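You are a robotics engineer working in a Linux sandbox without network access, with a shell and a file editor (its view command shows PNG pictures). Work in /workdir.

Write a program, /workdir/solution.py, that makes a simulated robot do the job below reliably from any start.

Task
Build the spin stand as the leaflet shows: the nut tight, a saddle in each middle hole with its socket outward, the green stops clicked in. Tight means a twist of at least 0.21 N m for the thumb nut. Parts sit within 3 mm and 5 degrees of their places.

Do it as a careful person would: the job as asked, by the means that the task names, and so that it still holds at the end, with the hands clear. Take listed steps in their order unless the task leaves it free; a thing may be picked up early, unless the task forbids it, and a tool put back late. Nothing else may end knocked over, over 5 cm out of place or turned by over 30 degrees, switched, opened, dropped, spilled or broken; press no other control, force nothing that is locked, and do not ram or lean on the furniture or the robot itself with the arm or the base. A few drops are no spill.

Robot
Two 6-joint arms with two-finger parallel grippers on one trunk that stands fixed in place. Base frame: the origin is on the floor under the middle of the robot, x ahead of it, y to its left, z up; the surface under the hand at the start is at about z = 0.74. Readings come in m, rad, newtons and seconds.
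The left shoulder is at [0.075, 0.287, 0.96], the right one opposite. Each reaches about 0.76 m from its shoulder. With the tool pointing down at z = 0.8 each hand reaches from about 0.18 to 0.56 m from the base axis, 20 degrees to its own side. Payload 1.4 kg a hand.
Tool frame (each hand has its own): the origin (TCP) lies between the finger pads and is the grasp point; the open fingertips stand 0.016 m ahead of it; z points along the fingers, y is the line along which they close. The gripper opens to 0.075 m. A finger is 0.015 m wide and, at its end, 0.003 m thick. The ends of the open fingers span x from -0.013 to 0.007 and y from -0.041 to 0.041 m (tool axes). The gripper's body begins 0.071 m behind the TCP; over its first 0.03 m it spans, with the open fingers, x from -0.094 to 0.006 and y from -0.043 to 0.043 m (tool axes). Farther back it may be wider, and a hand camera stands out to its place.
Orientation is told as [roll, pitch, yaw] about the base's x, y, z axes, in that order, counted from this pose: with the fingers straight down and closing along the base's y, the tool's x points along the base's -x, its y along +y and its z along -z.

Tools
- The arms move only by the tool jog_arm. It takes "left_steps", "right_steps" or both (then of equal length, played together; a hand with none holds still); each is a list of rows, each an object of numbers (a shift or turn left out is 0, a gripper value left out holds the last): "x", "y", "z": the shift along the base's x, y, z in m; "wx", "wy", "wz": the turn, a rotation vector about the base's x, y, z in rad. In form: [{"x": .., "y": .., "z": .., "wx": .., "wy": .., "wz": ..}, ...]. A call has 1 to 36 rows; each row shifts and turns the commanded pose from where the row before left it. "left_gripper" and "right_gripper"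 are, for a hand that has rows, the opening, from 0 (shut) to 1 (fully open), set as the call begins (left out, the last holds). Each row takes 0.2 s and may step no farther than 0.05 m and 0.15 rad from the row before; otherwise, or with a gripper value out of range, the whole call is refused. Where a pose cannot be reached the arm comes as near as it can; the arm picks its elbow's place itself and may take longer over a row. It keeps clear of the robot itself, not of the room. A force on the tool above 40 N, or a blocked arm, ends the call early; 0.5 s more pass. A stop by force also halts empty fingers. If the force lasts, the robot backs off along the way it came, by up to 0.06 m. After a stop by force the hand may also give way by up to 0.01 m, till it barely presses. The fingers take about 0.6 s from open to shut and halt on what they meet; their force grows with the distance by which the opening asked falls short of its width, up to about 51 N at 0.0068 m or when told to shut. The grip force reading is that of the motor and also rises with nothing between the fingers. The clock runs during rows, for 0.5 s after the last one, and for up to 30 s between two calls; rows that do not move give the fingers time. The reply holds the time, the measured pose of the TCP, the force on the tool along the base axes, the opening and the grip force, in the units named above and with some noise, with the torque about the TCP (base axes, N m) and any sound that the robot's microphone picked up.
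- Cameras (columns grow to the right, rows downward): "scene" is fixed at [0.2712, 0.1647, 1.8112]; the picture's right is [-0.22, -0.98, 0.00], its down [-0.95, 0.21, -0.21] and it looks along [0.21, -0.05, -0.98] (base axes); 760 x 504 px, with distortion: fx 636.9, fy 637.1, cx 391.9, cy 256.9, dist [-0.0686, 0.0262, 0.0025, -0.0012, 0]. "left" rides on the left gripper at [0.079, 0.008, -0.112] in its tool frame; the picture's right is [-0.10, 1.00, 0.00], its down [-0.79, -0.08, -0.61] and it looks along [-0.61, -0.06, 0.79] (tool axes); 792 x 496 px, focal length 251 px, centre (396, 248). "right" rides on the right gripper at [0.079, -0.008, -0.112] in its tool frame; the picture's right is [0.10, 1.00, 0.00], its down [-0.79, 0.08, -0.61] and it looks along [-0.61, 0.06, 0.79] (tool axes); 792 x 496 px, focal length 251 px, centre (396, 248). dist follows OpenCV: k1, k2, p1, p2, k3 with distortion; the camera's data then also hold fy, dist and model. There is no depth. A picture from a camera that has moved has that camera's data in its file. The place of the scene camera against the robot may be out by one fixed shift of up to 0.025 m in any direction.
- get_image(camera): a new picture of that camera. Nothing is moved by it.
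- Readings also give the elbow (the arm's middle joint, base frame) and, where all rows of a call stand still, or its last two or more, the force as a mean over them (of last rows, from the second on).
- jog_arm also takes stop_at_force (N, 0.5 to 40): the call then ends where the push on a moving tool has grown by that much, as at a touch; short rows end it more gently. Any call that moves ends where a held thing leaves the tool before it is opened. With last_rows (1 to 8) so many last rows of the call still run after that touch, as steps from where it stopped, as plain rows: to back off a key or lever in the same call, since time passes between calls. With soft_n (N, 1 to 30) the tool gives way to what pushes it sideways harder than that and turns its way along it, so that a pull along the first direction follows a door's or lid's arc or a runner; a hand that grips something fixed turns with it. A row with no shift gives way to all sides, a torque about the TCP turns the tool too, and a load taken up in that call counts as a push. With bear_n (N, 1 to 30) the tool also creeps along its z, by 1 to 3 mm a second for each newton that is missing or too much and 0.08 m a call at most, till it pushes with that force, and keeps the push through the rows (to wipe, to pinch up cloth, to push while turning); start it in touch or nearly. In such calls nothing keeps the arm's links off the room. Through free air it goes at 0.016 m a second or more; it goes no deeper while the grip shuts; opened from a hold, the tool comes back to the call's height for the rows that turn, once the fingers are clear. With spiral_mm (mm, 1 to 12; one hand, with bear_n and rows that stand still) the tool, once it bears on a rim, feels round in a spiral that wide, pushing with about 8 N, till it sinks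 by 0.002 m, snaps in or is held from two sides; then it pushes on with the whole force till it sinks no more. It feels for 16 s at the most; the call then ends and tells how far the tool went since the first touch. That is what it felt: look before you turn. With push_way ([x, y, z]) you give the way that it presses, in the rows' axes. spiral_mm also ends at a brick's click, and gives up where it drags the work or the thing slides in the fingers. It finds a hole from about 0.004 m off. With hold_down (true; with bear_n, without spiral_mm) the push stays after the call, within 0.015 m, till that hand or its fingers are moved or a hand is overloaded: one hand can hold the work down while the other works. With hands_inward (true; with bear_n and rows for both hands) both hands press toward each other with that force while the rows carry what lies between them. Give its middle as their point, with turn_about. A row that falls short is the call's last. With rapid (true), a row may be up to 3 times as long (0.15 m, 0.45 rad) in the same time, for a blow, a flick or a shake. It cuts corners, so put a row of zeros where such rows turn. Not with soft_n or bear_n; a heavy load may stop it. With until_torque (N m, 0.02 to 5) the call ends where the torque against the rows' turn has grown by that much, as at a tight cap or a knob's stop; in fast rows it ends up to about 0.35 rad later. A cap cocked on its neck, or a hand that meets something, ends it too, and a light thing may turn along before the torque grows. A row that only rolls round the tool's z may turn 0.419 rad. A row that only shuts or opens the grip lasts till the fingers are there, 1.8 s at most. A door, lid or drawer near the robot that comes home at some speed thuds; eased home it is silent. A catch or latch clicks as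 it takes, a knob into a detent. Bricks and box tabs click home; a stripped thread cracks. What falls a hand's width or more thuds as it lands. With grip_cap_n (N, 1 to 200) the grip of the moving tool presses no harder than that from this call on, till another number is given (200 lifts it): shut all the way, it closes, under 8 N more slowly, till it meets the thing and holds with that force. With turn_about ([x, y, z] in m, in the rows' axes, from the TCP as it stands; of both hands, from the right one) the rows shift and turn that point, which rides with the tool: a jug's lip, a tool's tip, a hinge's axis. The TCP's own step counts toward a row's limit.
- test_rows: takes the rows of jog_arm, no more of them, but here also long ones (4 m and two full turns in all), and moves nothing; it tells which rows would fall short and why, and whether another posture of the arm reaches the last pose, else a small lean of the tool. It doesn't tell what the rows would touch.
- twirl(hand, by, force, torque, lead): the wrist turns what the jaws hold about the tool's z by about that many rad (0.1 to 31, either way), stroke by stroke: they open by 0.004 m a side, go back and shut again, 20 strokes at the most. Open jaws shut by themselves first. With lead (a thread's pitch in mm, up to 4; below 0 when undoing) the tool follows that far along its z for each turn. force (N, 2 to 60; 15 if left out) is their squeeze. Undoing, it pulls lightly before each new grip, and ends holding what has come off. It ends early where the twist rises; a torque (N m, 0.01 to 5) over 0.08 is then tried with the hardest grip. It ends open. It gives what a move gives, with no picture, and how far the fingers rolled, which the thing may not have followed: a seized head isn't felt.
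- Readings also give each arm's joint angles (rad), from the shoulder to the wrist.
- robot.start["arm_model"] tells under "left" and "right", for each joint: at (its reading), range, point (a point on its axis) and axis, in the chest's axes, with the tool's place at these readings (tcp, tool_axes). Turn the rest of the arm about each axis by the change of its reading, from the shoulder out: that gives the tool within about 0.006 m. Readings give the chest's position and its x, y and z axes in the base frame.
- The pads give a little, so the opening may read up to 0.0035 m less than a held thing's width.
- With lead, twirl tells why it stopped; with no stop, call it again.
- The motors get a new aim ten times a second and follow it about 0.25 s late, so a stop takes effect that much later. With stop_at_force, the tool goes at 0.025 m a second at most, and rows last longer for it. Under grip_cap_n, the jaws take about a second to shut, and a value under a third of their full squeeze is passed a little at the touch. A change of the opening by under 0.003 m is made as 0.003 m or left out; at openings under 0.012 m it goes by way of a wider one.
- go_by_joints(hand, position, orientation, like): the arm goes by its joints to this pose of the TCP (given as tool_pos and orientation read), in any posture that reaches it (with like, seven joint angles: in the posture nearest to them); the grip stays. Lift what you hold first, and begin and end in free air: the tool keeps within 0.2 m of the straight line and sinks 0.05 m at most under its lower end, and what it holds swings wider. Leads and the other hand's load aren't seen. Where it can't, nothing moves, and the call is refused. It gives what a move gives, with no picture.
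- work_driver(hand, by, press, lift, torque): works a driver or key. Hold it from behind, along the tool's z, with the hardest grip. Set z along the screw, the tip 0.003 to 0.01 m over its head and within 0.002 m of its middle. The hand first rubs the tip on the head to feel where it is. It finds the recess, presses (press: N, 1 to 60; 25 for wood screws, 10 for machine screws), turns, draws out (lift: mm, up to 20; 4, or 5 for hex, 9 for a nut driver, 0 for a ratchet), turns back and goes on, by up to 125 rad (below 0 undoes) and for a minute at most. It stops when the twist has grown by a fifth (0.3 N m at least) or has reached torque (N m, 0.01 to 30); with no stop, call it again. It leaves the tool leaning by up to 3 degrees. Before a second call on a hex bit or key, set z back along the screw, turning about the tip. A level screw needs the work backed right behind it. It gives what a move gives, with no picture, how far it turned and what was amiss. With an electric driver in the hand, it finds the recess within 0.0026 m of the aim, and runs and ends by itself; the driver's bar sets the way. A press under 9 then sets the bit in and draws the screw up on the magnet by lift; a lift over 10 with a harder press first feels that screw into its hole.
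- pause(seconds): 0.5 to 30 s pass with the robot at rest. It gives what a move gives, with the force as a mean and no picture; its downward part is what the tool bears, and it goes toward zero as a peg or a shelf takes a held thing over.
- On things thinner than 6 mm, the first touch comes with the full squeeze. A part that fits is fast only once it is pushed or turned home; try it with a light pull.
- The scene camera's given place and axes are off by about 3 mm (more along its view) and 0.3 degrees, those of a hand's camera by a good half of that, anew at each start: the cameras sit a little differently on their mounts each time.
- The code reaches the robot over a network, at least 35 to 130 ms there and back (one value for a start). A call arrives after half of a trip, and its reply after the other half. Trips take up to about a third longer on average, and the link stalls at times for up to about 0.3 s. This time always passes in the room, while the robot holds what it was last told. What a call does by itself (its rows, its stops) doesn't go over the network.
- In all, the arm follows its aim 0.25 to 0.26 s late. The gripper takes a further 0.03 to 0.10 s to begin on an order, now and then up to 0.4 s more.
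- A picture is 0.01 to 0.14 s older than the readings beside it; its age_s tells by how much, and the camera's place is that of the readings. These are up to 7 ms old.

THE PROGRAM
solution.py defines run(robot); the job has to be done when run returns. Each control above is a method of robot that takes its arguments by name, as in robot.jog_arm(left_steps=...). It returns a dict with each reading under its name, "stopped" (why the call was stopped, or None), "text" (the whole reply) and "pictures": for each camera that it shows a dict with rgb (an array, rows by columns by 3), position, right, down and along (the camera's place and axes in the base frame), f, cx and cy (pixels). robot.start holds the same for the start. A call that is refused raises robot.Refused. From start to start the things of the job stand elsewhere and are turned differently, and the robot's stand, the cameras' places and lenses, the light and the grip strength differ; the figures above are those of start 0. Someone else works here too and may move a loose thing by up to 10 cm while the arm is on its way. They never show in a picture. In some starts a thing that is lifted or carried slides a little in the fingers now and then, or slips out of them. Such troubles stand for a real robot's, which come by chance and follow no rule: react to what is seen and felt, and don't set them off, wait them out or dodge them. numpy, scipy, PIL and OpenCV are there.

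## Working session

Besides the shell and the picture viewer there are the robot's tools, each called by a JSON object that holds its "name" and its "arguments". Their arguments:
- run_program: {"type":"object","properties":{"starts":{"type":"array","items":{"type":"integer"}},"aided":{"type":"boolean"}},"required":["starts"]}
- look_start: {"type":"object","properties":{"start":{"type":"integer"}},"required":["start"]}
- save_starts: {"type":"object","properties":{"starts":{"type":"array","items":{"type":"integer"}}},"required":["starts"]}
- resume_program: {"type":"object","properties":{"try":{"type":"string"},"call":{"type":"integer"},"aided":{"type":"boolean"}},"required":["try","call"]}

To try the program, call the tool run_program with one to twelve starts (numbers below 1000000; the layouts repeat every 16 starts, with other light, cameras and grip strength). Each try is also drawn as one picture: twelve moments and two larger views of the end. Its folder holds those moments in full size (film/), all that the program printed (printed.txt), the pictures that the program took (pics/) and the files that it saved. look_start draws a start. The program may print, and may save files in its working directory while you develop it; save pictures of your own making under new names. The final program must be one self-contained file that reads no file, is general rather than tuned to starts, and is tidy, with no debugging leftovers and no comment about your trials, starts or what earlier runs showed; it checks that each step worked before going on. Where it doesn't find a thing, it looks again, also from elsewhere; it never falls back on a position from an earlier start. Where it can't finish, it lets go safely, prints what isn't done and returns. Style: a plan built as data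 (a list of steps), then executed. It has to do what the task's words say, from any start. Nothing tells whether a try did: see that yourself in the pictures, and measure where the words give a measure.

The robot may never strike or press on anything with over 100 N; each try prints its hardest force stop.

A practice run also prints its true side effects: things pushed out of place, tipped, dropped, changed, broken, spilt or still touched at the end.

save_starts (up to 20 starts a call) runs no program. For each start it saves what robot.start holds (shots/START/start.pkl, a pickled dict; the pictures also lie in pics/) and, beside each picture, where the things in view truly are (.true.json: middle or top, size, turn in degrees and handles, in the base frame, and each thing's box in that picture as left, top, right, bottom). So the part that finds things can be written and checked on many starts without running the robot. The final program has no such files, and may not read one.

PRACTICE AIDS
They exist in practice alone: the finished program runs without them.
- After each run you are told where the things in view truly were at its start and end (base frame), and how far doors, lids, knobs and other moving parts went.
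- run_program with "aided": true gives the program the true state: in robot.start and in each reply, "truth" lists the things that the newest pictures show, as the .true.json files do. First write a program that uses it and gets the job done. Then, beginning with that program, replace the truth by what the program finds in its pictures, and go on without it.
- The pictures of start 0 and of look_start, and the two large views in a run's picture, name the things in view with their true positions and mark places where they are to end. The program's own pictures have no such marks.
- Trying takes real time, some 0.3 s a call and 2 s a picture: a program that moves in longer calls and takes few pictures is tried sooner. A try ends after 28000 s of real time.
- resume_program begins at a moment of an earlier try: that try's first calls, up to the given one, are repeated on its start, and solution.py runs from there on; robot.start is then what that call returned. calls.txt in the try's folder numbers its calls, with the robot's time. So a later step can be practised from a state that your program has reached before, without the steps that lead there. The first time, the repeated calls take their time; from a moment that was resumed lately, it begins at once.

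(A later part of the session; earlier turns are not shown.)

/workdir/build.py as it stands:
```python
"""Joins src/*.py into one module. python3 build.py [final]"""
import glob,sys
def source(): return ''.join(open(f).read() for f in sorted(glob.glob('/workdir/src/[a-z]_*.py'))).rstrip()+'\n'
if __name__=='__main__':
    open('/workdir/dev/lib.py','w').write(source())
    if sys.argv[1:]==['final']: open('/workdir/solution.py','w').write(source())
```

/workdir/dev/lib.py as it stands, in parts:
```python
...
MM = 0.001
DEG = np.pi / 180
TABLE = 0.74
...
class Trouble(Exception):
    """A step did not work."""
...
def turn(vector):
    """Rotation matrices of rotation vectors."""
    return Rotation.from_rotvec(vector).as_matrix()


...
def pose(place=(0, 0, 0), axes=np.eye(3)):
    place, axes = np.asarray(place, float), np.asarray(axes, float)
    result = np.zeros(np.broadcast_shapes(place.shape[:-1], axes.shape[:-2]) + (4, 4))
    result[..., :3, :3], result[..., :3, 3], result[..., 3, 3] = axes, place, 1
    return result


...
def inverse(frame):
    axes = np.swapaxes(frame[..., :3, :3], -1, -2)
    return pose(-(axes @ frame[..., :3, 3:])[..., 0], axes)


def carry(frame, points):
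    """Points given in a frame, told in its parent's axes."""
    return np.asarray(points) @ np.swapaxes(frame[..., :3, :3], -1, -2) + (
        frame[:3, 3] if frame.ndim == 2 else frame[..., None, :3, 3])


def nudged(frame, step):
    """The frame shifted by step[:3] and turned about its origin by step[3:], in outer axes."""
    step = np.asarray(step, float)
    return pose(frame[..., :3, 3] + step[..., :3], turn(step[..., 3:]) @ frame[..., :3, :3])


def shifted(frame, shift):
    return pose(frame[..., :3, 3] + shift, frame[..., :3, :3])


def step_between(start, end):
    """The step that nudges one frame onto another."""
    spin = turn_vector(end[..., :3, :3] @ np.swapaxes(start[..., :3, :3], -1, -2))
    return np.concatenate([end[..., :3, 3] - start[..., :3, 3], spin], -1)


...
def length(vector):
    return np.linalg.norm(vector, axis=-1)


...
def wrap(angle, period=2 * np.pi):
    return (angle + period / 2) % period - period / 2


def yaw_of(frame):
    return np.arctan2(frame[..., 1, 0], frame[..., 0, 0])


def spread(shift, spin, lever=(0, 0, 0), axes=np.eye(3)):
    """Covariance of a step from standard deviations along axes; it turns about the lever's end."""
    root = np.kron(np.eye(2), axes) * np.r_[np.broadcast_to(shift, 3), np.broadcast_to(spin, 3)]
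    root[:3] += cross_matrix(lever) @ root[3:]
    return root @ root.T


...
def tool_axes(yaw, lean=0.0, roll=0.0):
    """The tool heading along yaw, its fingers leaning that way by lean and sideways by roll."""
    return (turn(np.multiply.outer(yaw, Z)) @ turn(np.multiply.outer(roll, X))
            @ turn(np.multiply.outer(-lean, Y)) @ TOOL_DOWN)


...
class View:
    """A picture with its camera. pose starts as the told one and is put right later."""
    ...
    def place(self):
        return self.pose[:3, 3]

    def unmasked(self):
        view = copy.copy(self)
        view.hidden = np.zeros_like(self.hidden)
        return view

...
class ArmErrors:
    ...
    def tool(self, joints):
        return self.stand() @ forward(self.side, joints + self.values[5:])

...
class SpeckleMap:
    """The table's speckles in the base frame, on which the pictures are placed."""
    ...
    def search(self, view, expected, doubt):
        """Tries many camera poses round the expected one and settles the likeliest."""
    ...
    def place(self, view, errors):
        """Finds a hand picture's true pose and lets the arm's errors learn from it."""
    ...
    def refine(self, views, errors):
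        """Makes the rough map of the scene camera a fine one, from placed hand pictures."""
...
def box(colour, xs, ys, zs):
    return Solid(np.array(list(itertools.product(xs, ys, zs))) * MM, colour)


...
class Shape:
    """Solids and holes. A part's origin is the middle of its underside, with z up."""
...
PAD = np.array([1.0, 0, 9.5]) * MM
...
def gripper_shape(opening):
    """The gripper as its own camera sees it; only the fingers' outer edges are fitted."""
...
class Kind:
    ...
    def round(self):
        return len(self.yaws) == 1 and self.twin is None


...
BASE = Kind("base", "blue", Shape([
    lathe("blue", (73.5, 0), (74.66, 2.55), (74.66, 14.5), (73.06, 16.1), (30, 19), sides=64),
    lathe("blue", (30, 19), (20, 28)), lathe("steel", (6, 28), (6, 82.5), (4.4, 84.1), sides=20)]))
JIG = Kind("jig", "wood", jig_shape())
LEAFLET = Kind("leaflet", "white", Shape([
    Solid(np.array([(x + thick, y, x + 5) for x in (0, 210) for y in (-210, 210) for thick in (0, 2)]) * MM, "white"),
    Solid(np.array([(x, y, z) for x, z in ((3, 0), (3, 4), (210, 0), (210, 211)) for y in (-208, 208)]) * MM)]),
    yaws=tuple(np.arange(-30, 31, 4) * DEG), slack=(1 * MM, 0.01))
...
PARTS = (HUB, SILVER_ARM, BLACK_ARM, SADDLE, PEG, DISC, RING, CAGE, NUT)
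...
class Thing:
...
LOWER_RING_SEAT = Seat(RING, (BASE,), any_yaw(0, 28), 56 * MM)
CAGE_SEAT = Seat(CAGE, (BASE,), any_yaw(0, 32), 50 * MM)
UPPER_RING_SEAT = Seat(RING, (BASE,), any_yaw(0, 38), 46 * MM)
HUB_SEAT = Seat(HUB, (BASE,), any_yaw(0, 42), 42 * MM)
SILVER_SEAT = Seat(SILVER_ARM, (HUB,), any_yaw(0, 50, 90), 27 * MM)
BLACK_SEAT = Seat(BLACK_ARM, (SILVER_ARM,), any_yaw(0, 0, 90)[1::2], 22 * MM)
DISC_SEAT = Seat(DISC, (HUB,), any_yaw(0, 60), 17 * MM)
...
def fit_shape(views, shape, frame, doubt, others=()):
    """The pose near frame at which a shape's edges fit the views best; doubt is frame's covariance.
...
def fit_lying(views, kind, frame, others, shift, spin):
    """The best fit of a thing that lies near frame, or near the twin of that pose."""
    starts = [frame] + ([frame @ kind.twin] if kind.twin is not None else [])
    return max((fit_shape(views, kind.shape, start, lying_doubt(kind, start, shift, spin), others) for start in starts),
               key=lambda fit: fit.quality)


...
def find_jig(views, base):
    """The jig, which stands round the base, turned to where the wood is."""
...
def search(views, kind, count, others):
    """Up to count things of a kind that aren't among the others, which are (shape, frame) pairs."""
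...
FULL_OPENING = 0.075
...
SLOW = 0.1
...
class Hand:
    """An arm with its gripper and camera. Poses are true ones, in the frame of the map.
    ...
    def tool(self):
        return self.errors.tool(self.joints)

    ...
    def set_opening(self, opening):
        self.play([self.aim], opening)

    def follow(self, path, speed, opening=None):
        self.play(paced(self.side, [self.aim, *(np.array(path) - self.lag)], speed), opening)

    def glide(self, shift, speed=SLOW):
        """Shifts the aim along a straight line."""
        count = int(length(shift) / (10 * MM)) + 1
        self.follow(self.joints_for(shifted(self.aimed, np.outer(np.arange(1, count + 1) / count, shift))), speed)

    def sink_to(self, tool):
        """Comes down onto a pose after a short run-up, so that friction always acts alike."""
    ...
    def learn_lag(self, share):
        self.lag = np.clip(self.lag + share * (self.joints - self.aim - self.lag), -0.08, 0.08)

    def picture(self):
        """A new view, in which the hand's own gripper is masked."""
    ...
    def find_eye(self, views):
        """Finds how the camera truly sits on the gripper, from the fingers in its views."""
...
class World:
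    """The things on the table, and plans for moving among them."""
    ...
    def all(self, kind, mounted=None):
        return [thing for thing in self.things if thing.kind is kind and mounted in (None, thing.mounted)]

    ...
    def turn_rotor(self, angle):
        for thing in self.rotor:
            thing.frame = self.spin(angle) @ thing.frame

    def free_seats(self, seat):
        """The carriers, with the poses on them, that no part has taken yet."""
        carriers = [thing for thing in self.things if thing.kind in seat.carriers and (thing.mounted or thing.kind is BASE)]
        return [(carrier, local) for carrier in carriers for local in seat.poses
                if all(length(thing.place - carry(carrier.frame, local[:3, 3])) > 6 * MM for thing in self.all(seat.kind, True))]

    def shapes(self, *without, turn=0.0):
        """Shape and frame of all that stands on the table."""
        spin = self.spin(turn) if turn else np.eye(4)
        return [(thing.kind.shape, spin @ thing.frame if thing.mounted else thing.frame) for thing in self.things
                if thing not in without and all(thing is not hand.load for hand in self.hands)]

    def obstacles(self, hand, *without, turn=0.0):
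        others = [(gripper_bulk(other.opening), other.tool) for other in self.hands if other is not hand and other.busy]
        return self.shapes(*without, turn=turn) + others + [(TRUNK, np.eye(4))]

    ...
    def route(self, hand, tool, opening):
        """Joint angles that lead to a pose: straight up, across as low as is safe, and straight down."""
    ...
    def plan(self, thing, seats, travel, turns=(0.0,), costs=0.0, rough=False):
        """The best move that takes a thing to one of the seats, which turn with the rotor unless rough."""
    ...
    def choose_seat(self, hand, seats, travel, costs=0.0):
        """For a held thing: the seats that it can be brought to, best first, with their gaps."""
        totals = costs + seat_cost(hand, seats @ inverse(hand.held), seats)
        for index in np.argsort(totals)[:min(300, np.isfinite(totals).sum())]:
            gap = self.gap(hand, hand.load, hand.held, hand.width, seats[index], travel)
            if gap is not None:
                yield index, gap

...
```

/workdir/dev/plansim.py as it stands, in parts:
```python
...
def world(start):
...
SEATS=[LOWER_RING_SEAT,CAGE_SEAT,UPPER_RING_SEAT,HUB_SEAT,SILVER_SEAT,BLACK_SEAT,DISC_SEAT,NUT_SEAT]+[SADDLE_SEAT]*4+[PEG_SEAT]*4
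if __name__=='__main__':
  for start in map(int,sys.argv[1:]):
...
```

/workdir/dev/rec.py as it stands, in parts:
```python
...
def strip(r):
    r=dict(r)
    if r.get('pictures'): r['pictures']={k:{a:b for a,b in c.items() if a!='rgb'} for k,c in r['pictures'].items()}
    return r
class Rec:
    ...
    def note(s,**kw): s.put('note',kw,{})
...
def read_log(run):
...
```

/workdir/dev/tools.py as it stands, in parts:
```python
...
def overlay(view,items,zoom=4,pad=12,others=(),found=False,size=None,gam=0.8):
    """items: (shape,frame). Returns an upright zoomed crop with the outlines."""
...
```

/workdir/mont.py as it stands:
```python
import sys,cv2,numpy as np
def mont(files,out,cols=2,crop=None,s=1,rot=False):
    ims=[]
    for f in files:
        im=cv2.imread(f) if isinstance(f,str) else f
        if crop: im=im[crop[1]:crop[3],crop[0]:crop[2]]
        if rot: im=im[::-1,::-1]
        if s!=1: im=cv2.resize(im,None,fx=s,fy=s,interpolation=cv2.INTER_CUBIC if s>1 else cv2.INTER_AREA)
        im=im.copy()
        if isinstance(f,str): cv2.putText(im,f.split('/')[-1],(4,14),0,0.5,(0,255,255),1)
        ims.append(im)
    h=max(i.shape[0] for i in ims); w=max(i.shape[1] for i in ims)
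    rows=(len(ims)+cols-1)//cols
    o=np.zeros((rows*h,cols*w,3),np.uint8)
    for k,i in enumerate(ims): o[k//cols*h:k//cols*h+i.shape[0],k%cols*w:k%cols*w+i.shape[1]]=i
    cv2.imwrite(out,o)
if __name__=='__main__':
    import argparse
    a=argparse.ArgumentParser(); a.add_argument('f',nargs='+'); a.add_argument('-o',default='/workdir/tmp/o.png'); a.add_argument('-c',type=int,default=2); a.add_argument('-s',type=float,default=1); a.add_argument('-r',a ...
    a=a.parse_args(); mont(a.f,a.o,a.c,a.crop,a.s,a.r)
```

```bash
cd /workdir; cat > src/j_eyes.py <<'E'
# ---------------------------------------------------------------- looking and moving about

# Place, yaw, lean and roll of the left hand; the right one's are mirrored.
PARK = ((0.2, 0.5, 0.98), 0.6, 0.0, 0.0)
LOOKOUTS = (((0.37, 0.10, 0.91), -0.3, 0.0, 0.0), ((0.37, 0.36, 0.91), 0.3, 0.0, 0.15),
            ((0.55, 0.38, 0.90), 0.1, 0.4, -0.2), ((0.56, 0.16, 0.90), 0.2, 0.45, 0.1),
            ((0.47, 0.01, 0.91), -0.9, 0.35, 0.0))
GOOD_FIT = 0.3


def station(hand, place, yaw, lean, roll):
    return pose(np.multiply(place, (1, hand.outward, 1)), tool_axes(yaw * hand.outward, lean, roll * hand.outward))


def held_doubt(hand, tool, shift, spin):
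    """The covariance of a held thing that may have slid between the pads and turned about them."""
    lever = carry(tool, PAD) - carry(tool, hand.held[:3, 3])
    return spread((shift, 0.3 * MM, shift), (0.02, spin, 0.02), lever, tool[:3, :3])


class Observer:
    """Moves the hands through free air, and keeps the world's model true to their pictures."""

    def __init__(self, robot):
        self.robot = robot
        self.hands = [Hand(robot, side) for side in ("left", "right")]
        self.world, self.map = World(self.hands), None

    def go(self, hand, tool, opening):
        for other in self.hands:
            if other is not hand and not other.busy:
                self.park(other)
        hand.follow(self.world.route(hand, tool, opening), 0.6 if hand.load else 1.0, None if hand.load else opening)

    def park(self, hand):
        if not hand.parked:
            hand.follow(self.world.route(hand, station(hand, *PARK), hand.opening), 1.0)
            hand.parked = True

    def look(self, hand):
        view = hand.picture()
        self.map.place(view, hand.errors)
        view.tool = view.pose @ inverse(hand.errors.eye)
        return view

    def scene(self):
        for hand in self.hands:
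            self.park(hand)
        return View(self.robot.get_image(camera="scene")["pictures"]["scene"])

    def survey(self):
        """Maps the table, finds how the cameras sit on the grippers, and finds the things."""
        views = [self.scene()]
        self.map = SpeckleMap(views[0])
        for hand in self.hands:
            own = []
            for lookout, opening in zip(LOOKOUTS, itertools.cycle((FULL_OPENING, 0.035))):
                self.go(hand, station(hand, *lookout), opening)
                own.append(self.look(hand))
            hand.find_eye(own)
            views += [view for view in own if view.hits]
        self.map.refine(views, {hand.side: hand.errors for hand in self.hands})
        self.add_things(views, (BASE,))
        self.world.things.append(Thing(JIG, find_jig(views, self.world.all(BASE)[0].frame).frame))
        self.add_things(views, (LEAFLET,) + PARTS)

    def add_things(self, views, kinds):
        for kind in kinds:
            missing = kind.count - len(self.world.all(kind))
            if missing:
                self.world.things += [Thing(kind, fit.frame) for fit in search(views, kind, missing, self.world.shapes())]

    def in_front(self, hand, view, *without):
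        """All that may hide a thing in a hand's view, apart from that hand's gripper."""
        load = [(hand.load.kind.shape, view.tool @ hand.held)] if hand.load and hand.load not in without else []
        return self.world.obstacles(hand, *without) + load

    def refit_lying(self, hand, view, thing):
        """Updates a loose thing from a view; tells whether it was seen near its place."""
        fit = fit_lying([view], thing.kind, thing.frame, self.in_front(hand, view, thing), 2 * MM, 0.06)
        if fit.quality > GOOD_FIT:
            thing.frame = fit.frame
        return fit.quality > GOOD_FIT

    def fit_held(self, hand, view, shift, spin):
        others = self.in_front(hand, view, hand.load) + [(view.gripper, view.tool)]
        return fit_shape([view.unmasked()], hand.load.kind.shape, view.tool @ hand.held,
                         held_doubt(hand, view.tool, shift, spin), others)

    def refit_held(self, hand, view):
        """Where the load is in a view. If it has slid in the fingers, its grip is updated."""
        close, wide = self.fit_held(hand, view, 0.4 * MM, 0.015), self.fit_held(hand, view, 4 * MM, 0.15)
        if wide.quality > 1.15 * close.quality:
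            close, hand.held = wide, inverse(view.tool) @ wide.frame
        return close.frame

    def refit_carrier(self, hand, view, carrier):
        """Where the base or a part of the rotor is in a view. The rotor's turn is updated."""
        others, lever = self.in_front(hand, view, carrier), self.world.axis + 0.08 * Z - carrier.place
        if carrier.kind is BASE:
            return fit_shape([view], BASE.shape, carrier.frame, spread((MM, MM, 0.2 * MM), 0.001), others).frame
        for spin in (0.15, 0.02):
            fit = fit_shape([view], carrier.kind.shape, carrier.frame,
                            spread((0.5 * MM, 0.5 * MM, 0.3 * MM), (0.004, 0.004, spin), lever), others)
            self.world.turn_rotor(wrap(yaw_of(fit.frame) - yaw_of(carrier.frame)))
        return fit.frame

    def align(self, hand, find_miss, point, tolerance):
        """Corrects the tool's pose till the step that find_miss tells from a view is small.

        The step's shift is that of a point in the tool's frame. Gives the last step.
        """
        for attempt in range(7):
            view = self.look(hand)
            goal = find_miss(view)
            miss = step_between(view.tool @ pose(point), goal @ pose(point))
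            hand.learn_lag(1.0 if attempt < 2 else 0.6)
            if attempt == 6 or (length(miss[:2]) < tolerance * (1 + attempt / 4) and abs(miss[2]) < 1.5 * MM
                                and length(miss[3:]) < 0.025):
                return miss
            hand.sink_to(nudged(hand.tool @ pose(point), miss) @ pose(-point))


E
cat > src/k_builder.py <<'E'
# ---------------------------------------------------------------- building

HOVER = 5 * MM


class Builder(Observer):
    """The skills that the plan's steps name."""

    def take(self, move):
        """Comes down round a thing and shuts the fingers on it."""
        hand, thing = move.hand, move.thing
        grip = inverse(thing.frame) @ move.tool
        top = carry(thing.frame, thing.kind.shape.corners)[:, 2].max()
        hover = np.clip(top + 16 * MM - move.tool[2, 3], 8 * MM, 25 * MM) * Z

        def goal(view):
            if not self.refit_lying(hand, view, thing):
                raise Trouble(f"the {thing.kind.name} is not where it was")
            return shifted(thing.frame @ grip, hover)

        self.go(hand, shifted(move.tool, 0.08 * Z), move.opening)
        view = self.look(hand)
        hand.sink_to(nudged(hand.tool, step_between(view.tool, goal(view))))
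        miss = self.align(hand, goal, PAD, 0.8 * MM)
        hand.glide(miss[2] * Z - hover)
        hand.set_opening(0)
        view = self.look(hand)
        pads = view.tool @ pose(PAD)
        off = step_between(np.eye(4), inverse(pads) @ thing.frame @ inverse(move.held) @ pose(PAD))
        hand.held = nudged(pose(PAD), off * (1, 0, 1, 0, 1, 0)) @ pose(-PAD) @ move.held
        hand.load, hand.width = thing, move.width
        hand.held = inverse(view.tool) @ self.fit_held(hand, view, 0.5 * MM, 0.015).frame
        hand.glide(25 * MM * Z, 3 * SLOW)

    def set_down(self, hand, carrier, local, travel, gap):
        thing = hand.load
        above = (travel + HOVER) * Z

        def goal(view):
            held = inverse(view.tool) @ self.refit_held(hand, view)
            return shifted(self.refit_carrier(hand, view, carrier) @ local, above) @ inverse(held)

        self.go(hand, shifted(carrier.frame @ local, above + 10 * MM * Z) @ inverse(hand.held), hand.opening)
        view = self.look(hand)
        hand.sink_to(nudged(hand.tool, step_between(view.tool, goal(view))))
        miss = self.align(hand, goal, hand.held[:3, 3], 0.4 * MM)
        first = min(6 * MM, travel - gap)
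        hand.glide((miss[2] - HOVER - first) * Z, SLOW / 2)
        view = self.look(hand)
        goal(view)
        hand.glide((first + gap - travel) * Z)
        view = self.look(hand)
        goal(view)
        hand.set_opening(hand.width + 7 * MM)
        hand.load, thing.frame, thing.mounted = None, carrier.frame @ local, True
        hand.glide(25 * MM * Z, 3 * SLOW)
        view = self.look(hand)
        fit_shape([view], thing.kind.shape, thing.frame, spread((0.3 * MM, 0.3 * MM, 3 * MM), (0.03, 0.03, 0.0 if thing.kind.round else 0.1)),
                  self.in_front(hand, view, thing))

    def mount(self, seat):
        free = self.world.free_seats(seat)
        frames = np.array([carrier.frame @ local for carrier, local in free])
        move = min((self.world.plan(thing, frames, seat.travel) for thing in self.world.all(seat.kind, False)),
                   key=lambda move: move.cost)
        self.take(move)
        index, gap = next(self.world.choose_seat(move.hand, frames, seat.travel))
        self.set_down(move.hand, *free[index], seat.travel, gap)


PLAN = [
    ("look over the table", Builder.survey),
    ("the lower bearing ring", Builder.mount, LOWER_RING_SEAT),
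    ("the ball cage", Builder.mount, CAGE_SEAT),
    ("the upper bearing ring", Builder.mount, UPPER_RING_SEAT),
    ("the hub", Builder.mount, HUB_SEAT),
    ("the silver arm", Builder.mount, SILVER_SEAT),
    ("the black arm", Builder.mount, BLACK_SEAT),
    ("the clamp disc", Builder.mount, DISC_SEAT),
]
E
cat > dev/harness.py <<'E'
"""Development only: runs lib with tracing, checkpoints and resuming."""
import os,sys; sys.path.insert(0,'/workdir/dev')
from rec import *
import lib,traceback,functools,io,json
from lib import *
np.set_printoptions(precision=1,suppress=True,linewidth=200,floatmode='fixed')
KINDS={k.name:k for k in (BASE,JIG,LEAFLET)+PARTS}
class P(pickle.Pickler):
    def persistent_id(s,o):
        if isinstance(o,Kind): return ('k',o.name)
        if isinstance(o,Rec): return ('r',)
class U(pickle.Unpickler):
    robot=None
    def persistent_load(s,p): return KINDS[p[1]] if p[0]=='k' else s.robot
def save(B,name):
    for h in B.hands: h.reply=strip(h.reply)
    with open(name,'wb') as f: P(f).dump(B)
def load(name,robot=None):
    u=U(open(name,'rb')); u.robot=robot; return u.load()
G={'depth':0,'rec':None,'out':None,'pics':0}
def say(*a):
    if G['out']: print(f"{G['rec'].n:4d}"+' '*G['depth'],*a,file=G['out'],flush=True)
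def describe(T):
    z=T[:3,2]; y=T[:3,1]; yaw=np.arctan2(-y[0],y[1]); h=np.array([np.cos(yaw),np.sin(yaw),0])
    return f'{(T[:3,3]-TABLE*Z)*1e3} y{yaw/DEG:.0f} l{np.arctan2(z@h,-z[2])/DEG:.0f} r{np.arcsin(y[2])/DEG:.0f}'
def st(s): return f'{s[:3]*1e3}mm {s[3:]/DEG}deg'
def brief(a):
    if isinstance(a,Hand): return a.side
    if isinstance(a,Thing): return f'{a.kind.name}@{((a.place-TABLE*Z)*1e3).round().astype(int)}'
    if isinstance(a,Seat): return a.kind.name
    if isinstance(a,Move): return f'[{a.hand.side} {brief(a.thing)} {describe(a.tool)} open{a.opening*1e3:.0f} turn{a.turn/DEG:.0f} c{a.cost:.1f}]' if a.hand else '[none]'
    if isinstance(a,np.ndarray): return describe(a) if a.shape==(4,4) else st(a) if a.shape==(6,) else str(a*1e3) if a.shape==(3,) else f'arr{a.shape}'
    if isinstance(a,(float,np.floating)): return f'{a:.4g}'
    if isinstance(a,(bool,np.bool_,int,str)): return str(a)
    return '.'
def trace(cls,name,result=True):
    f=getattr(cls,name)
    @functools.wraps(f)
    def g(s,*a,**k):
        say(name,*[brief(x) for x in a]); G['depth']+=1
        try:
            r=f(s,*a,**k)
            if result and r is not None: say('->',brief(r))
            return r
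        except Trouble as e: say('TROUBLE',e); raise
        finally: G['depth']-=1
    setattr(cls,name,g)
def install():
    names={id(k.shape):k.name for k in KINDS.values()}
    f0=lib.fit_shape
    def fit(views,shape,frame,doubt,others=()):
        r=f0(views,shape,frame,doubt,others)
        if len(views)==1 and hasattr(views[0],'call') and id(shape) in names and not G.get('quiet'):
            who=sys._getframe(1).f_code.co_name
            say(f'  fit {who} {names[id(shape)]} q{r.quality:.2f} n{r.points} d{st(step_between(frame,r.frame))}')
            G['rec'].note(kind=names[id(shape)],call=views[0].call,start=frame,frame=r.frame,quality=r.quality,who=who,doubt=doubt)
        return r
    lib.fit_shape=fit
    l0=Observer.look
    def look(s,hand):
        v=l0(s,hand); v.call=G['rec'].n
        say(f'look {hand.side} hits {v.hits}/{len(v.marks)} sd{np.sqrt(np.trace(v.doubt[:3,:3]))*1e3:.2f} tool {describe(v.tool)} vs model {(v.tool-hand.tool)[:3,3]*1e3}')
        G['rec'].note(view=v.call,pose=v.pose,tool=v.tool,tone=v.table_tone,opening=hand.opening,held=hand.held if hand.load else None,load=hand.load.kind.name if hand.load else None,
                      things=[(t.kind.name,t.frame,t.mounted) for t in s.world.things if t is not hand.load],side=hand.side)
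        return v
    Observer.look=look
    p0=Hand.play
    def play(s,aims,opening=None,**k):
        try: return p0(s,aims,opening,**k)
        finally:
            say(f'  {sys._getframe(2).f_code.co_name}.{sys._getframe(1).f_code.co_name} {s.side[0]} rows{len(aims)} trail{(s.tool-s.aimed)[:3,3]*1e3} F{s.force} Tz{s.reply[s.side+"_torque"][2]:.2f} open{s.opening*1e3:.1f}',
                *[f'{k}={v}' for k,v in s.reply.items() if k in('stopped','sound') and v],*[l for l in s.reply['text'].split('\n') if 'sound' in l or 'hear' in l])
    Hand.play=play
    for cls in (Observer,Builder):
        for n,f in list(vars(cls).items()):
            if callable(f) and not n.startswith('_') and n not in QUIET: trace(cls,n)
    for n in ('plan','plan_turn'): trace(World,n)
QUIET=('look','in_front','fit_held','refit_held','refit_carrier','refit_lying','park','scene','add_things')
def begin(robot,resume=None):
    rec=Rec(robot); G['rec']=rec; G['out']=open('trace.txt','w'); install()
    if resume: B=load(f'/workdir/runs/{resume[0]}/state_{resume[1]}.pkl',rec); rec.n=B.call
    else: B=Builder(rec)
    return B
def checkpoint(B,name):
    B.call=G['rec'].n; save(B,f'state_{name}.pkl'); say(f'=== state {name} at call {B.call} cpu {time.process_time():.0f}')
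def steps(B,first=0,last=99):
    for i,(name,skill,*args) in list(enumerate(PLAN))[first:last+1]:
        say('=== step',i,name); getattr(B,skill.__name__)(*args); checkpoint(B,i)
def guarded(B,f):
    try: f()
    except Exception: say(traceback.format_exc()); print(traceback.format_exc()[-600:]); checkpoint(B,'error')
E
cat > solution.py <<'E'
import sys; sys.path.insert(0,'/workdir/dev')
from harness import *
def run(robot):
    B=begin(robot); guarded(B,lambda:steps(B,0,4))
E
python3 build.py; python3 -c "import solution"
```

```text
(no output)
```

{"name": "run_program", "arguments": {"starts": [8]}}

```text
start 8: the program ran to its end; ended at 252 s after 157 calls; force stops 0; side effects: none; picture: runs/009_start8/film.png
truly, at the start (base frame, m): bearing ring middle [0.483, -0.115, 0.76], turned -90.0 degrees; ball cage middle [0.553, -0.115, 0.761], turned -90.0 degrees; bearing ring middle [0.483, -0.185, 0.76], turned -90.0 degrees; red hub middle [0.551, 0.369, 0.778], turned -14.0 degrees; silver arm middle [0.628, 0.178, 0.757], turned -90.0 degrees; black arm middle [0.628, -0.158, 0.757], turned -90.0 degrees; clamp disc middle [0.553, -0.185, 0.76], turned -90.0 degrees; yellow saddle middle [0.333, 0.105, 0.749], turned -65.0 degrees; yellow saddle middle [0.367, 0.317, 0.749], turned 49.0 degrees; yellow saddle middle [0.568, 0.155, 0.749], turned -151.0 degrees; yellow saddle middle [0.474, 0.203, 0.749], turned 1.0 degrees; thumb nut middle [0.313, -0.168, 0.746], turned 19.0 degrees; green stop peg middle [0.691, -0.16, 0.748], turned -173.0 degrees; green stop peg middle [0.332, -0.277, 0.748], turned -96.0 degrees; green stop peg middle [0.704, -0.243, 0.748], turned -90.0 degrees; green stop peg middle [0.358,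 -0.386, 0.748], turned -50.0 degrees
truly, at the end (base frame, m): bearing ring middle [0.458, 0.01, 0.772], turned 99.0 degrees; ball cage middle [0.458, 0.01, 0.777], turned -60.0 degrees; bearing ring middle [0.458, 0.01, 0.782], turned 97.0 degrees; red hub middle [0.458, 0.01, 0.822], turned -70.0 degrees; silver arm middle [0.628, 0.178, 0.757], turned -90.0 degrees; black arm middle [0.628, -0.158, 0.757], turned -90.0 degrees; clamp disc middle [0.553, -0.185, 0.76], turned -90.0 degrees; yellow saddle middle [0.333, 0.105, 0.749], turned -65.0 degrees; yellow saddle middle [0.367, 0.317, 0.749], turned 49.0 degrees; yellow saddle middle [0.568, 0.155, 0.749], turned -151.0 degrees; yellow saddle middle [0.474, 0.203, 0.749], turned 1.0 degrees; thumb nut middle [0.313, -0.168, 0.746], turned 19.0 degrees; green stop peg middle [0.691, -0.16, 0.748], turned -173.0 degrees; green stop peg middle [0.332, -0.277, 0.748], turned -96.0 degrees; green stop peg middle [0.704, -0.243, 0.748], turned -90.0 degrees; green stop peg middle [0.358, -0.386, 0.748], turned -50.0 degrees
```

```bash
cd /workdir; cut -c1-190 runs/009_start8/trace.txt | sed -n 1,135p
```

```text
   0 === step 0 look over the table
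   0 survey
   1    park.follow l rows12 trail[ 0.7  1.5 -2.1] F[ 0.7  0.9 -0.7] Tz0.06 open74.9
   2    park.follow r rows11 trail[2.1 0.3 1.5] F[ 2.2 -2.0  0.3] Tz0.00 open74.9
   3  go left [370.0 100.0 170.0] y-17 l0 r0 0.075
   4     go.follow l rows13 trail[-0.3  1.1  1.7] F[-6.1  3.7 -1.7] Tz-0.03 open74.9
   5  look left hits 67/84 sd1.17 tool [377.2  99.6 173.4] y-19 l1 r2 vs model [ 0.1 -0.0  0.0]
   5  go left [370.0 360.0 170.0] y17 l-0 r9 0.035
   6     go.follow l rows8 trail[-1.3 -1.5  0.3] F[5.9 0.5 0.7] Tz0.04 open34.9
   7  look left hits 23/30 sd2.18 tool [369.5 359.1 169.8] y17 l-1 r8 vs model [ 0.1  0.0 -0.1]
   7  go left [550.0 380.0 160.0] y6 l23 r-11 0.075
   8     go.follow l rows7 trail[-3.7  1.3 -0.4] F[-7.0 -2.6 -0.2] Tz0.06 open74.9
   9  look left hits 25/33 sd2.14 tool [547.7 381.0 157.2] y7 l22 r-11 vs model [ 0.4  0.2 -0.9]
   9  go left [560.0 160.0 160.0] y11 l26 r6 0.035
  10     go.follow l rows7 trail[-0.3 -1.4  2.7] F[-8.8  3.2 -1.6] Tz-0.03 open34.9
  11  look left hits 30/39 sd1.64 tool [560.7 158.1 161.0] y10 l26 r5 vs model [ 0.6 -0.7 -0.8]
  11  go left [470.0  10.0 170.0] y-52 l20 r0 0.075
  12     go.follow l rows11 trail[ 0.7  1.5 -2.8] F[ 4.3 -3.1 -0.1] Tz0.04 open74.9
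  13  look left hits 30/37 sd1.69 tool [473.8  12.9 165.4] y-50 l20 r1 vs model [ 1.2  0.6 -1.0]
  13  go right [ 370.0 -100.0  170.0] y17 l0 r0 0.075
  14     park.follow l rows17 trail[ 0.6  0.1 -3.2] F[2.4 2.8 2.8] Tz0.05 open74.9
  15     go.follow r rows13 trail[-2.8 -1.0  1.2] F[-6.9 -4.0 -1.0] Tz0.04 open74.9
  16  look right hits 52/76 sd1.10 tool [ 375.2 -101.6  175.1] y16 l1 r1 vs model [ 0.1 -0.0  0.1]
  16  go right [ 370.0 -360.0  170.0] y-17 l-0 r-9 0.035
  17     go.follow r rows8 trail[-1.6  3.4 -0.1] F[4.4 0.4 0.4] Tz-0.05 open34.9
  18  look right hits 32/65 sd1.82 tool [ 373.0 -360.7  170.3] y-18 l-0 r-8 vs model [ 0.4 -1.1  0.1]
  18  go right [ 550.0 -380.0  160.0] y-6 l23 r11 0.075
  19     go.follow r rows7 trail[-3.6 -0.6  0.0] F[-6.4  1.8 -0.8] Tz-0.04 open74.9
  20  look right hits 17/36 sd1.88 tool [ 547.2 -381.4  159.4] y-7 l22 r11 vs model [ 0.4 -0.7 -0.2]
  20  go right [ 560.0 -160.0  160.0] y-11 l26 r-6 0.035
  21     go.follow r rows7 trail[1.6 4.7 3.1] F[-8.1 -4.0 -1.6] Tz0.06 open34.9
  22  look right hits 17/28 sd1.73 tool [ 562.6 -154.0  163.1] y-10 l26 r-5 vs model [ 0.7  1.1 -0.2]
  22  go right [470.0 -10.0 170.0] y52 l20 r0 0.075
  23     go.follow r rows11 trail[ 1.2 -1.0 -1.5] F[-2.9 -2.1 -1.7] Tz-0.04 open74.9
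  24  look right hits 27/36 sd1.51 tool [472.1 -10.7 167.2] y50 l20 r-1 vs model [ 0.5 -0.1 -0.5]
  24 === state 0 at call 24 cpu 16
  24 === step 1 the lower bearing ring
  24 mount bearing ring
  24  plan bearing ring@[ 490 -185   18] arr(36, 4, 4) 0.056
  24   -> [right bearing ring@[ 490 -185   18] [ 490.1 -184.5   32.0] y110 l-0 r0 open48 turn0 c0.1]
  24  plan bearing ring@[ 490 -115   18] arr(36, 4, 4) 0.056
  24   -> [right bearing ring@[ 490 -115   18] [ 489.6 -114.5   32.2] y120 l-0 r0 open48 turn0 c0.1]
  24  take [right bearing ring@[ 490 -115   18] [ 489.6 -114.5   32.2] y120 l-0 r0 open48 turn0 c0.1]
  24   go right [ 489.6 -114.5  112.2] y120 l-0 r0 0.048
  25      go.follow r rows12 trail[0.0 2.1 3.0] F[-1.4  0.3  1.0] Tz0.00 open48.0
  26   look right hits 43/51 sd0.60 tool [ 490.4 -110.1  115.2] y119 l1 r-1 vs model [ 0.1  0.1 -0.0]
  26     fit <genexpr> bearing ring q0.56 n98 d[-0.0  0.5 -0.0]mm [-0.0 -0.0  0.0]deg
  27     take.sink_to r rows13 trail[-1.2  1.4  1.8] F[-5.7 -2.4  1.8] Tz0.03 open48.0
  27   align right . [1.0 0.0 9.5] 0.0008
  28    look right hits 29/33 sd0.43 tool [ 488.0 -111.8   41.8] y121 l1 r0 vs model [-0.1 -0.0 -0.1]
  28      fit <genexpr> bearing ring q0.49 n130 d[ 0.2 -0.0 -0.1]mm [-0.0 -0.0  0.0]deg
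  29      align.sink_to r rows8 trail[-0.7 -0.6 -0.9] F[-6.4 -3.4  1.4] Tz0.06 open48.0
  30    look right hits 28/33 sd0.40 tool [ 489.0 -113.6   39.2] y120 l-0 r0 vs model [ 0.0 -0.1  0.0]
  30      fit <genexpr> bearing ring q0.49 n129 d[-0.3  0.1 -0.1]mm [-0.0 -0.0 -0.0]deg
  30    -> [ 0.5 -0.3  0.8]mm [ 0.1 -0.1 -0.1]deg
  31     glide.follow r rows4 trail[ 1.0 -0.6  0.7] F[-0.4  0.2  3.2] Tz0.03 open48.0
  32     take.set_opening r rows1 trail[ 1.1 -1.0  0.2] F[2.0 1.9 3.4] Tz0.00 open32.3
  33   look right hits 27/30 sd0.37 tool [ 490.1 -113.3   32.3] y120 l-0 r-0 vs model [-0.0 -0.1 -0.1]
  33     fit fit_held bearing ring q0.33 n114 d[ 0.2 -1.2 -0.6]mm [-0.3 -0.1  0.1]deg
  34     glide.follow r rows4 trail[ 1.8 -0.9 -4.8] F[ 0.0  0.5 -2.6] Tz0.05 open32.3
  34  set_down right base@[465  11   0] [   0.0    0.0 -712.0] y180 l180 r0 0.056 0.002
  34   go right [465.4   8.4 113.7] y-60 l0 r-0 0.0323
  36      go.follow r rows43 trail[ 5.1 -1.9  0.3] F[-7.2 -5.3 -1.4] Tz0.07 open32.3
  37   look right hits 32/43 sd0.60 tool [472.3   6.3 114.0] y-60 l0 r1 vs model [ 0.2 -0.1 -0.1]
  37     fit fit_held bearing ring q0.60 n118 d[-0.7  0.6 -0.5]mm [-0.5 -0.6  0.1]deg
  37     fit fit_held bearing ring q0.60 n118 d[-1.2  1.4  0.8]mm [ 0.0 -0.1  0.1]deg
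  37     fit refit_carrier base q0.58 n409 d[0.0 0.2 0.1]mm [-0.0  0.0 -0.0]deg
  38     set_down.sink_to r rows9 trail[ 1.5 -2.3 -1.8] F[ 2.9  1.8 -0.5] Tz0.06 open32.3
  38   align right . [ 2.3  0.5 14.8] 0.0004
  39    look right hits 30/39 sd0.55 tool [465.7   6.9 101.7] y-60 l-1 r-1 vs model [-0.5  0.6 -0.3]
  39      fit fit_held bearing ring q0.63 n119 d[-0.7  0.4 -0.3]mm [-0.8 -0.4  0.2]deg
  39      fit fit_held bearing ring q0.69 n117 d[-0.9  0.4 -0.1]mm [-2.9 -0.9  0.1]deg
  39      fit refit_carrier base q0.57 n397 d[0.2 0.1 0.1]mm [-0.0 -0.0 -0.0]deg
  40      align.sink_to r rows9 trail[ 1.4 -0.2 -1.7] F[ 7.9  5.0 -0.7] Tz0.04 open32.3
  41    look right hits 32/41 sd0.52 tool [466.5   7.3 101.2] y-60 l-1 r-0 vs model [-0.2  0.6 -0.5]
  41      fit fit_held bearing ring q0.58 n117 d[-0.6  0.4 -0.3]mm [-0.6 -0.2  0.3]deg
  41      fit fit_held bearing ring q0.68 n117 d[-0.7  0.4 -0.4]mm [-3.3 -1.2  0.1]deg
  41      fit refit_carrier base q0.56 n404 d[0.2 0.1 0.1]mm [-0.0  0.0  0.0]deg
  42      align.sink_to r rows10 trail[ 0.0  1.7 -0.6] F[ 8.5  5.3 -0.5] Tz0.04 open32.3
  43    look right hits 36/41 sd0.47 tool [465.5   9.0 103.5] y-60 l-4 r0 vs model [-0.2  0.4 -0.2]
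  43      fit fit_held bearing ring q0.82 n118 d[-0.2  0.1 -0.0]mm [0.3 0.7 0.1]deg
  43      fit fit_held bearing ring q0.79 n123 d[-0.5  0.6  1.0]mm [2.0 1.2 0.0]deg
  43      fit refit_carrier base q0.59 n392 d[0.1 0.0 0.0]mm [-0.0  0.0 -0.0]deg
  44      align.sink_to r rows8 trail[0.6 0.2 0.7] F[-1.5 -1.3 -1.5] Tz0.04 open32.3
  45    look right hits 36/46 sd0.46 tool [466.7   7.0 104.9] y-60 l-3 r1 vs model [-0.0 -0.0  0.1]
  45      fit fit_held bearing ring q0.74 n118 d[-0.2  0.1 -0.0]mm [0.3 0.6 0.0]deg
  45      fit fit_held bearing ring q0.75 n123 d[-0.4  0.4  0.5]mm [1.9 1.1 0.0]deg
  45      fit refit_carrier base q0.58 n402 d[0.1 0.1 0.0]mm [-0.0 -0.0 -0.0]deg
  45    -> [-0.2  0.3 -0.9]mm [-0.0  0.2  0.3]deg
  46     glide.follow r rows8 trail[ 2.3 -0.4  4.4] F[2.8 1.1 1.4] Tz0.04 open32.3
  47   look right hits 36/40 sd0.43 tool [468.4   6.9  97.6] y-61 l-3 r1 vs model [0.2 0.1 0.2]
  47     fit fit_held bearing ring q0.76 n118 d[-0.2  0.1 -0.1]mm [0.4 0.7 0.1]deg
  47     fit fit_held bearing ring q0.77 n122 d[-0.4  0.4  0.6]mm [1.8 1.2 0.1]deg
  47     fit refit_carrier base q0.59 n394 d[0.1 0.1 0.0]mm [-0.0  0.0  0.0]deg
  48     glide.follow r rows13 trail[ 1.2 -0.4  4.6] F[-6.8 -4.1  1.0] Tz0.05 open32.3
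  49   look right hits 27/35 sd0.44 tool [467.4   6.5  49.7] y-61 l-3 r1 vs model [-0.0 -0.0  0.2]
  49     fit fit_held bearing ring q0.58 n86 d[ 0.0 -0.1  0.1]mm [ 0.0  0.3 -0.0]deg
  49     fit fit_held bearing ring q0.55 n92 d[-0.7  0.7  3.4]mm [2.7 1.8 0.2]deg
  49     fit refit_carrier base q0.59 n415 d[0.0 0.4 0.1]mm [-0.0  0.0 -0.0]deg
  50     set_down.set_opening r rows1 trail[ 0.8 -0.0  5.1] F[-0.3 -0.2 -0.1] Tz-0.03 open43.2
  51     glide.follow r rows4 trail[ 3.7  1.6 -1.0] F[ 0.4  0.7 -2.8] Tz0.04 open43.2
  52   look right hits 33/41 sd0.43 tool [469.9   7.9  68.0] y-61 l-3 r1 vs model [ 0.2 -0.1 -0.6]
  52     fit set_down bearing ring q0.62 n101 d[0.3 0.3 2.9]mm [-0.2 -0.3  0.0]deg
  52 === state 1 at call 52 cpu 20
  52 === step 2 the ball cage
  52 mount ball cage
  52  plan ball cage@[ 561 -115   18] arr(36, 4, 4) 0.05
  52   -> [right ball cage@[ 561 -115   18] [ 560.6 -116.6   32.6] y-90 l-4 r0 open48 turn0 c0.2]
  52  take [right ball cage@[ 561 -115   18] [ 560.6 -116.6   32.6] y-90 l-4 r0 open48 turn0 c0.2]
  52   go right [ 560.6 -116.6  112.6] y-90 l-4 r0 0.048
  53      go.follow r rows6 trail[ 4.5 -2.0  0.5] F[4.2 0.6 0.4] Tz0.06 open48.3
  54   look right hits 25/29 sd0.67 tool [ 563.5 -120.5  111.6] y-90 l-3 r1 vs model [ 0.3 -0.5  0.2]
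  54     fit <genexpr> ball cage q0.80 n98 d[-0.3  0.2 -0.0]mm [ 0.0  0.0 -0.0]deg
  55     take.sink_to r rows14 trail[ 2.9 -0.9  5.2] F[-6.0 -1.3  0.4] Tz0.04 open48.3
  55   align right . [1.0 0.0 9.5] 0.0008
  56    look right hits 18/26 sd0.49 tool [ 561.8 -115.9   46.0] y-90 l-4 r0 vs model [0.0 0.2 0.2]
  56      fit <genexpr> ball cage q0.66 n125 d[ 0.3 -0.2 -0.0]mm [-0.0 -0.0 -0.0]deg
  57      align.sink_to r rows9 trail[ 1.2  0.4 -0.1] F[-3.0 -1.0  1.7] Tz0.04 open48.3
  58    look right hits 22/26 sd0.44 tool [ 560.6 -115.4   40.3] y-90 l-4 r0 vs model [-0.1  0.3  0.1]
  58      fit <genexpr> ball cage q0.59 n128 d[ 0.1 -0.1 -0.1]mm [ 0.0 -0.0 -0.0]deg
  59      align.sink_to r rows9 trail[ 0.1 -0.4 -0.4] F[1.8 0.2 0.9] Tz0.01 open48.3
  60    look right hits 22/26 sd0.42 tool [ 559.8 -116.9   39.6] y-90 l-4 r0 vs model [ 0.0  0.2 -0.1]
  60      fit <genexpr> ball cage q0.54 n129 d[-0.1 -0.0  0.0]mm [-0.0  0.0 -0.0]deg
  60    -> [0.8 0.2 0.9]mm [ 0.2 -0.0 -0.2]deg
  61     glide.follow r rows4 trail[ 1.2 -0.1  0.2] F[-5.5 -1.0  1.7] Tz0.05 open48.3
  62     take.set_opening r rows1 trail[ 2.4 -0.2  0.2] F[-0.1  0.2  3.0] Tz0.02 open34.6
  63   look right hits 23/27 sd0.40 tool [ 562.2 -117.4   33.1] y-90 l-4 r0 vs model [ 0.1 -0.1  0.1]
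  63     fit fit_held ball cage q0.56 n118 d[ 0.0 -0.5  0.1]mm [0.2 0.0 0.0]deg
  64     glide.follow r rows4 trail[ 1.1  0.1 -6.4] F[ 1.4  0.5 -3.9] Tz0.03 open34.6
  64  set_down right base@[465  11   0] [   0.0    0.0 -708.0] y30 l180 r0 0.05 0.0025
  64   go right [465.5   9.0 111.7] y-60 l-4 r-0 0.0346
  65      go.follow r rows11 trail[ 1.5 -1.4 -4.4] F[ 0.1 -0.6 -2.3] Tz-0.03 open34.6
  66   look right hits 35/42 sd0.48 tool [466.8   6.8 106.9] y-61 l-3 r-0 vs model [-0.1 -0.3 -0.4]
  66     fit fit_held ball cage q0.54 n118 d[ 0.1 -0.1 -0.0]mm [0.2 0.2 0.1]deg
  66     fit fit_held ball cage q0.58 n115 d[ 0.1 -0.2 -0.2]mm [1.2 0.5 0.0]deg
```

```bash
cd /workdir; cat > dev/ov.py <<'E'
"""ov.py run call[:nth] ... : overlays of the fits made in those pictures"""
from tools import *
from rec import *
import argparse
KINDS={k.name:k for k in (BASE,JIG,LEAFLET)+PARTS}
def views(run):
    L=read_log(run); V={}; F={}
    for e in L:
        if e[1]=='get_image': V[e[0]]=e
    N={e[2]['view']:e[2] for e in L if e[1]=='note' and 'view' in e[2]}
    for e in L:
        if e[1]=='note' and 'kind' in e[2]: F.setdefault(e[2]['call'],[]).append(e[2])
    return V,N,F
def getview(run,V,N,c):
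    n=N[c]; v=View(picture(run,V[c]),n['side']); v.pose=n['pose']; v.tool=n['tool']; v.table_tone=n['tone']; v.gripper=gripper_shape(n['opening']); return v
if __name__=='__main__':
    a=argparse.ArgumentParser(); a.add_argument('run'); a.add_argument('calls',nargs='+'); a.add_argument('-c',type=int,default=3); a.add_argument('-s',type=int,default=380); a.add_argument('-p',type=int,default=14); a.add_argument('-n',action='store_true'); a=a.parse_args()
    V,N,F=views(a.run); ims=[]
    for c in a.calls:
        c,*k=c.split(':'); c=int(c); v=getview(a.run,V,N,c)
        if k==['f']: im=cv2.resize(v.rgb[::-1,::-1,::-1],None,fx=a.s/792,fy=a.s/792,interpolation=cv2.INTER_AREA)
        elif k==['c']: im=cv2.resize((255*(v.rgb[::-1,::-1,::-1][90:330,276:516]/255.)**0.7).astype(np.uint8),(a.s,a.s),interpolation=cv2.INTER_CUBIC)
        else:
            f=F[c][int(k[0]) if k else -1]; S=KINDS[f['kind']].shape
            im=overlay(v,[(S,f['frame'])],size=a.s,pad=a.p,others=[(v.gripper,v.tool)] if not a.n else [(Shape([box(None,(-1,1),(-50,50),(-50,50))]),v.pose@pose((0,0,.01),turn(Y*np.pi/2)))],gam=0.7)
        im=np.ascontiguousarray(im); cv2.putText(im,str(c),(3,14),0,0.5,(0,255,255),1); ims.append(im)
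    mont(ims,'/workdir/tmp/o.png',a.c)
E
cd dev; python3 ov.py 009_start8 30 33 37:0 41:0 41:1 43:0 47:0 49:0 52; cd ..; grep -E "glide|-> \[.*mm|set_opening|=== step|set_down [a-z]* q" runs/009_start8/trace.txt | cut -c1-130 | sed -n 13,60p
```

```text
  60    -> [0.8 0.2 0.9]mm [ 0.2 -0.0 -0.2]deg
  61     glide.follow r rows4 trail[ 1.2 -0.1  0.2] F[-5.5 -1.0  1.7] Tz0.05 open48.3
  62     take.set_opening r rows1 trail[ 2.4 -0.2  0.2] F[-0.1  0.2  3.0] Tz0.02 open34.6
  64     glide.follow r rows4 trail[ 1.1  0.1 -6.4] F[ 1.4  0.5 -3.9] Tz0.03 open34.6
  74    -> [ 0.6 -0.3  0.2]mm [-0.0 -0.1  0.4]deg
  75     glide.follow r rows7 trail[ 2.0 -0.4  3.1] F[-7.4 -4.2 -0.3] Tz0.01 open34.6
  77     glide.follow r rows12 trail[1.1 0.1 5.2] F[-0.7 -1.3  2.6] Tz0.05 open34.6
  79     set_down.set_opening r rows1 trail[2.4 0.9 2.7] F[-0.5 -0.2  1.3] Tz0.05 open42.6
  80     glide.follow r rows4 trail[ 3.5  0.4 -2.9] F[ 0.6  0.9 -3.8] Tz-0.04 open42.6
  81 === step 3 the upper bearing ring
  91    -> [ 0.8 -0.4  0.3]mm [-0.1 -0.3 -0.3]deg
  92     glide.follow r rows4 trail[-1.4 -2.2 -0.6] F[0.3 0.3 2.1] Tz0.04 open47.7
  93     take.set_opening r rows1 trail[ 0.4 -1.4 -0.5] F[-2.1 -0.8  1.8] Tz0.05 open32.3
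  95     glide.follow r rows4 trail[ 0.7 -1.3 -5.0] F[ 0.4  0.3 -2.3] Tz0.03 open32.3
 112    -> [0.8 0.2 1.2]mm [ 0.1 -0.2 -0.1]deg
 113     glide.follow r rows7 trail[1.1 0.4 0.9] F[5.1 3.6 1.1] Tz-0.01 open32.3
 115     glide.follow r rows11 trail[1.0 0.5 4.7] F[-0.7 -0.6  1.8] Tz0.03 open32.3
 117     set_down.set_opening r rows1 trail[1.6 1.1 4.6] F[-1.9 -1.3  1.5] Tz0.03 open43.2
 118     glide.follow r rows4 trail[ 2.4  1.0 -1.9] F[ 0.9  1.3 -2.3] Tz0.05 open43.2
 119 === step 4 the hub
 130    -> [ 0.2 -0.9 -0.1]mm [-0.1  0.1 -0.1]deg
 131     glide.follow l rows8 trail[-0.4  0.3  0.9] F[-0.3  1.1  1.7] Tz0.01 open67.8
 132     take.set_opening l rows1 trail[-0.0  0.6  0.7] F[-7.3 -1.6  1.5] Tz0.03 open55.0
 134     glide.follow l rows4 trail[ 0.7  3.1 -7.4] F[ 0.8 -0.1 -5.6] Tz0.01 open55.0
 150    -> [ 0.1  0.4 -3.0]mm [0.2 0.1 0.1]deg
 151     glide.follow l rows12 trail[ 0.5  0.5 -1.7] F[10.1 -5.8  0.0] Tz0.02 open54.7
 153     glide.follow l rows11 trail[0.6 0.6 2.8] F[0.3 0.6 0.0] Tz0.05 open54.7
 155     set_down.set_opening l rows1 trail[ 0.5 -0.7  2.8] F[-5.3  4.1  0.5] Tz0.00 open62.7
 156     glide.follow l rows4 trail[ 1.2 -0.6 -2.6] F[ 1.0 -0.2 -3.3] Tz-0.03 open62.7
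```

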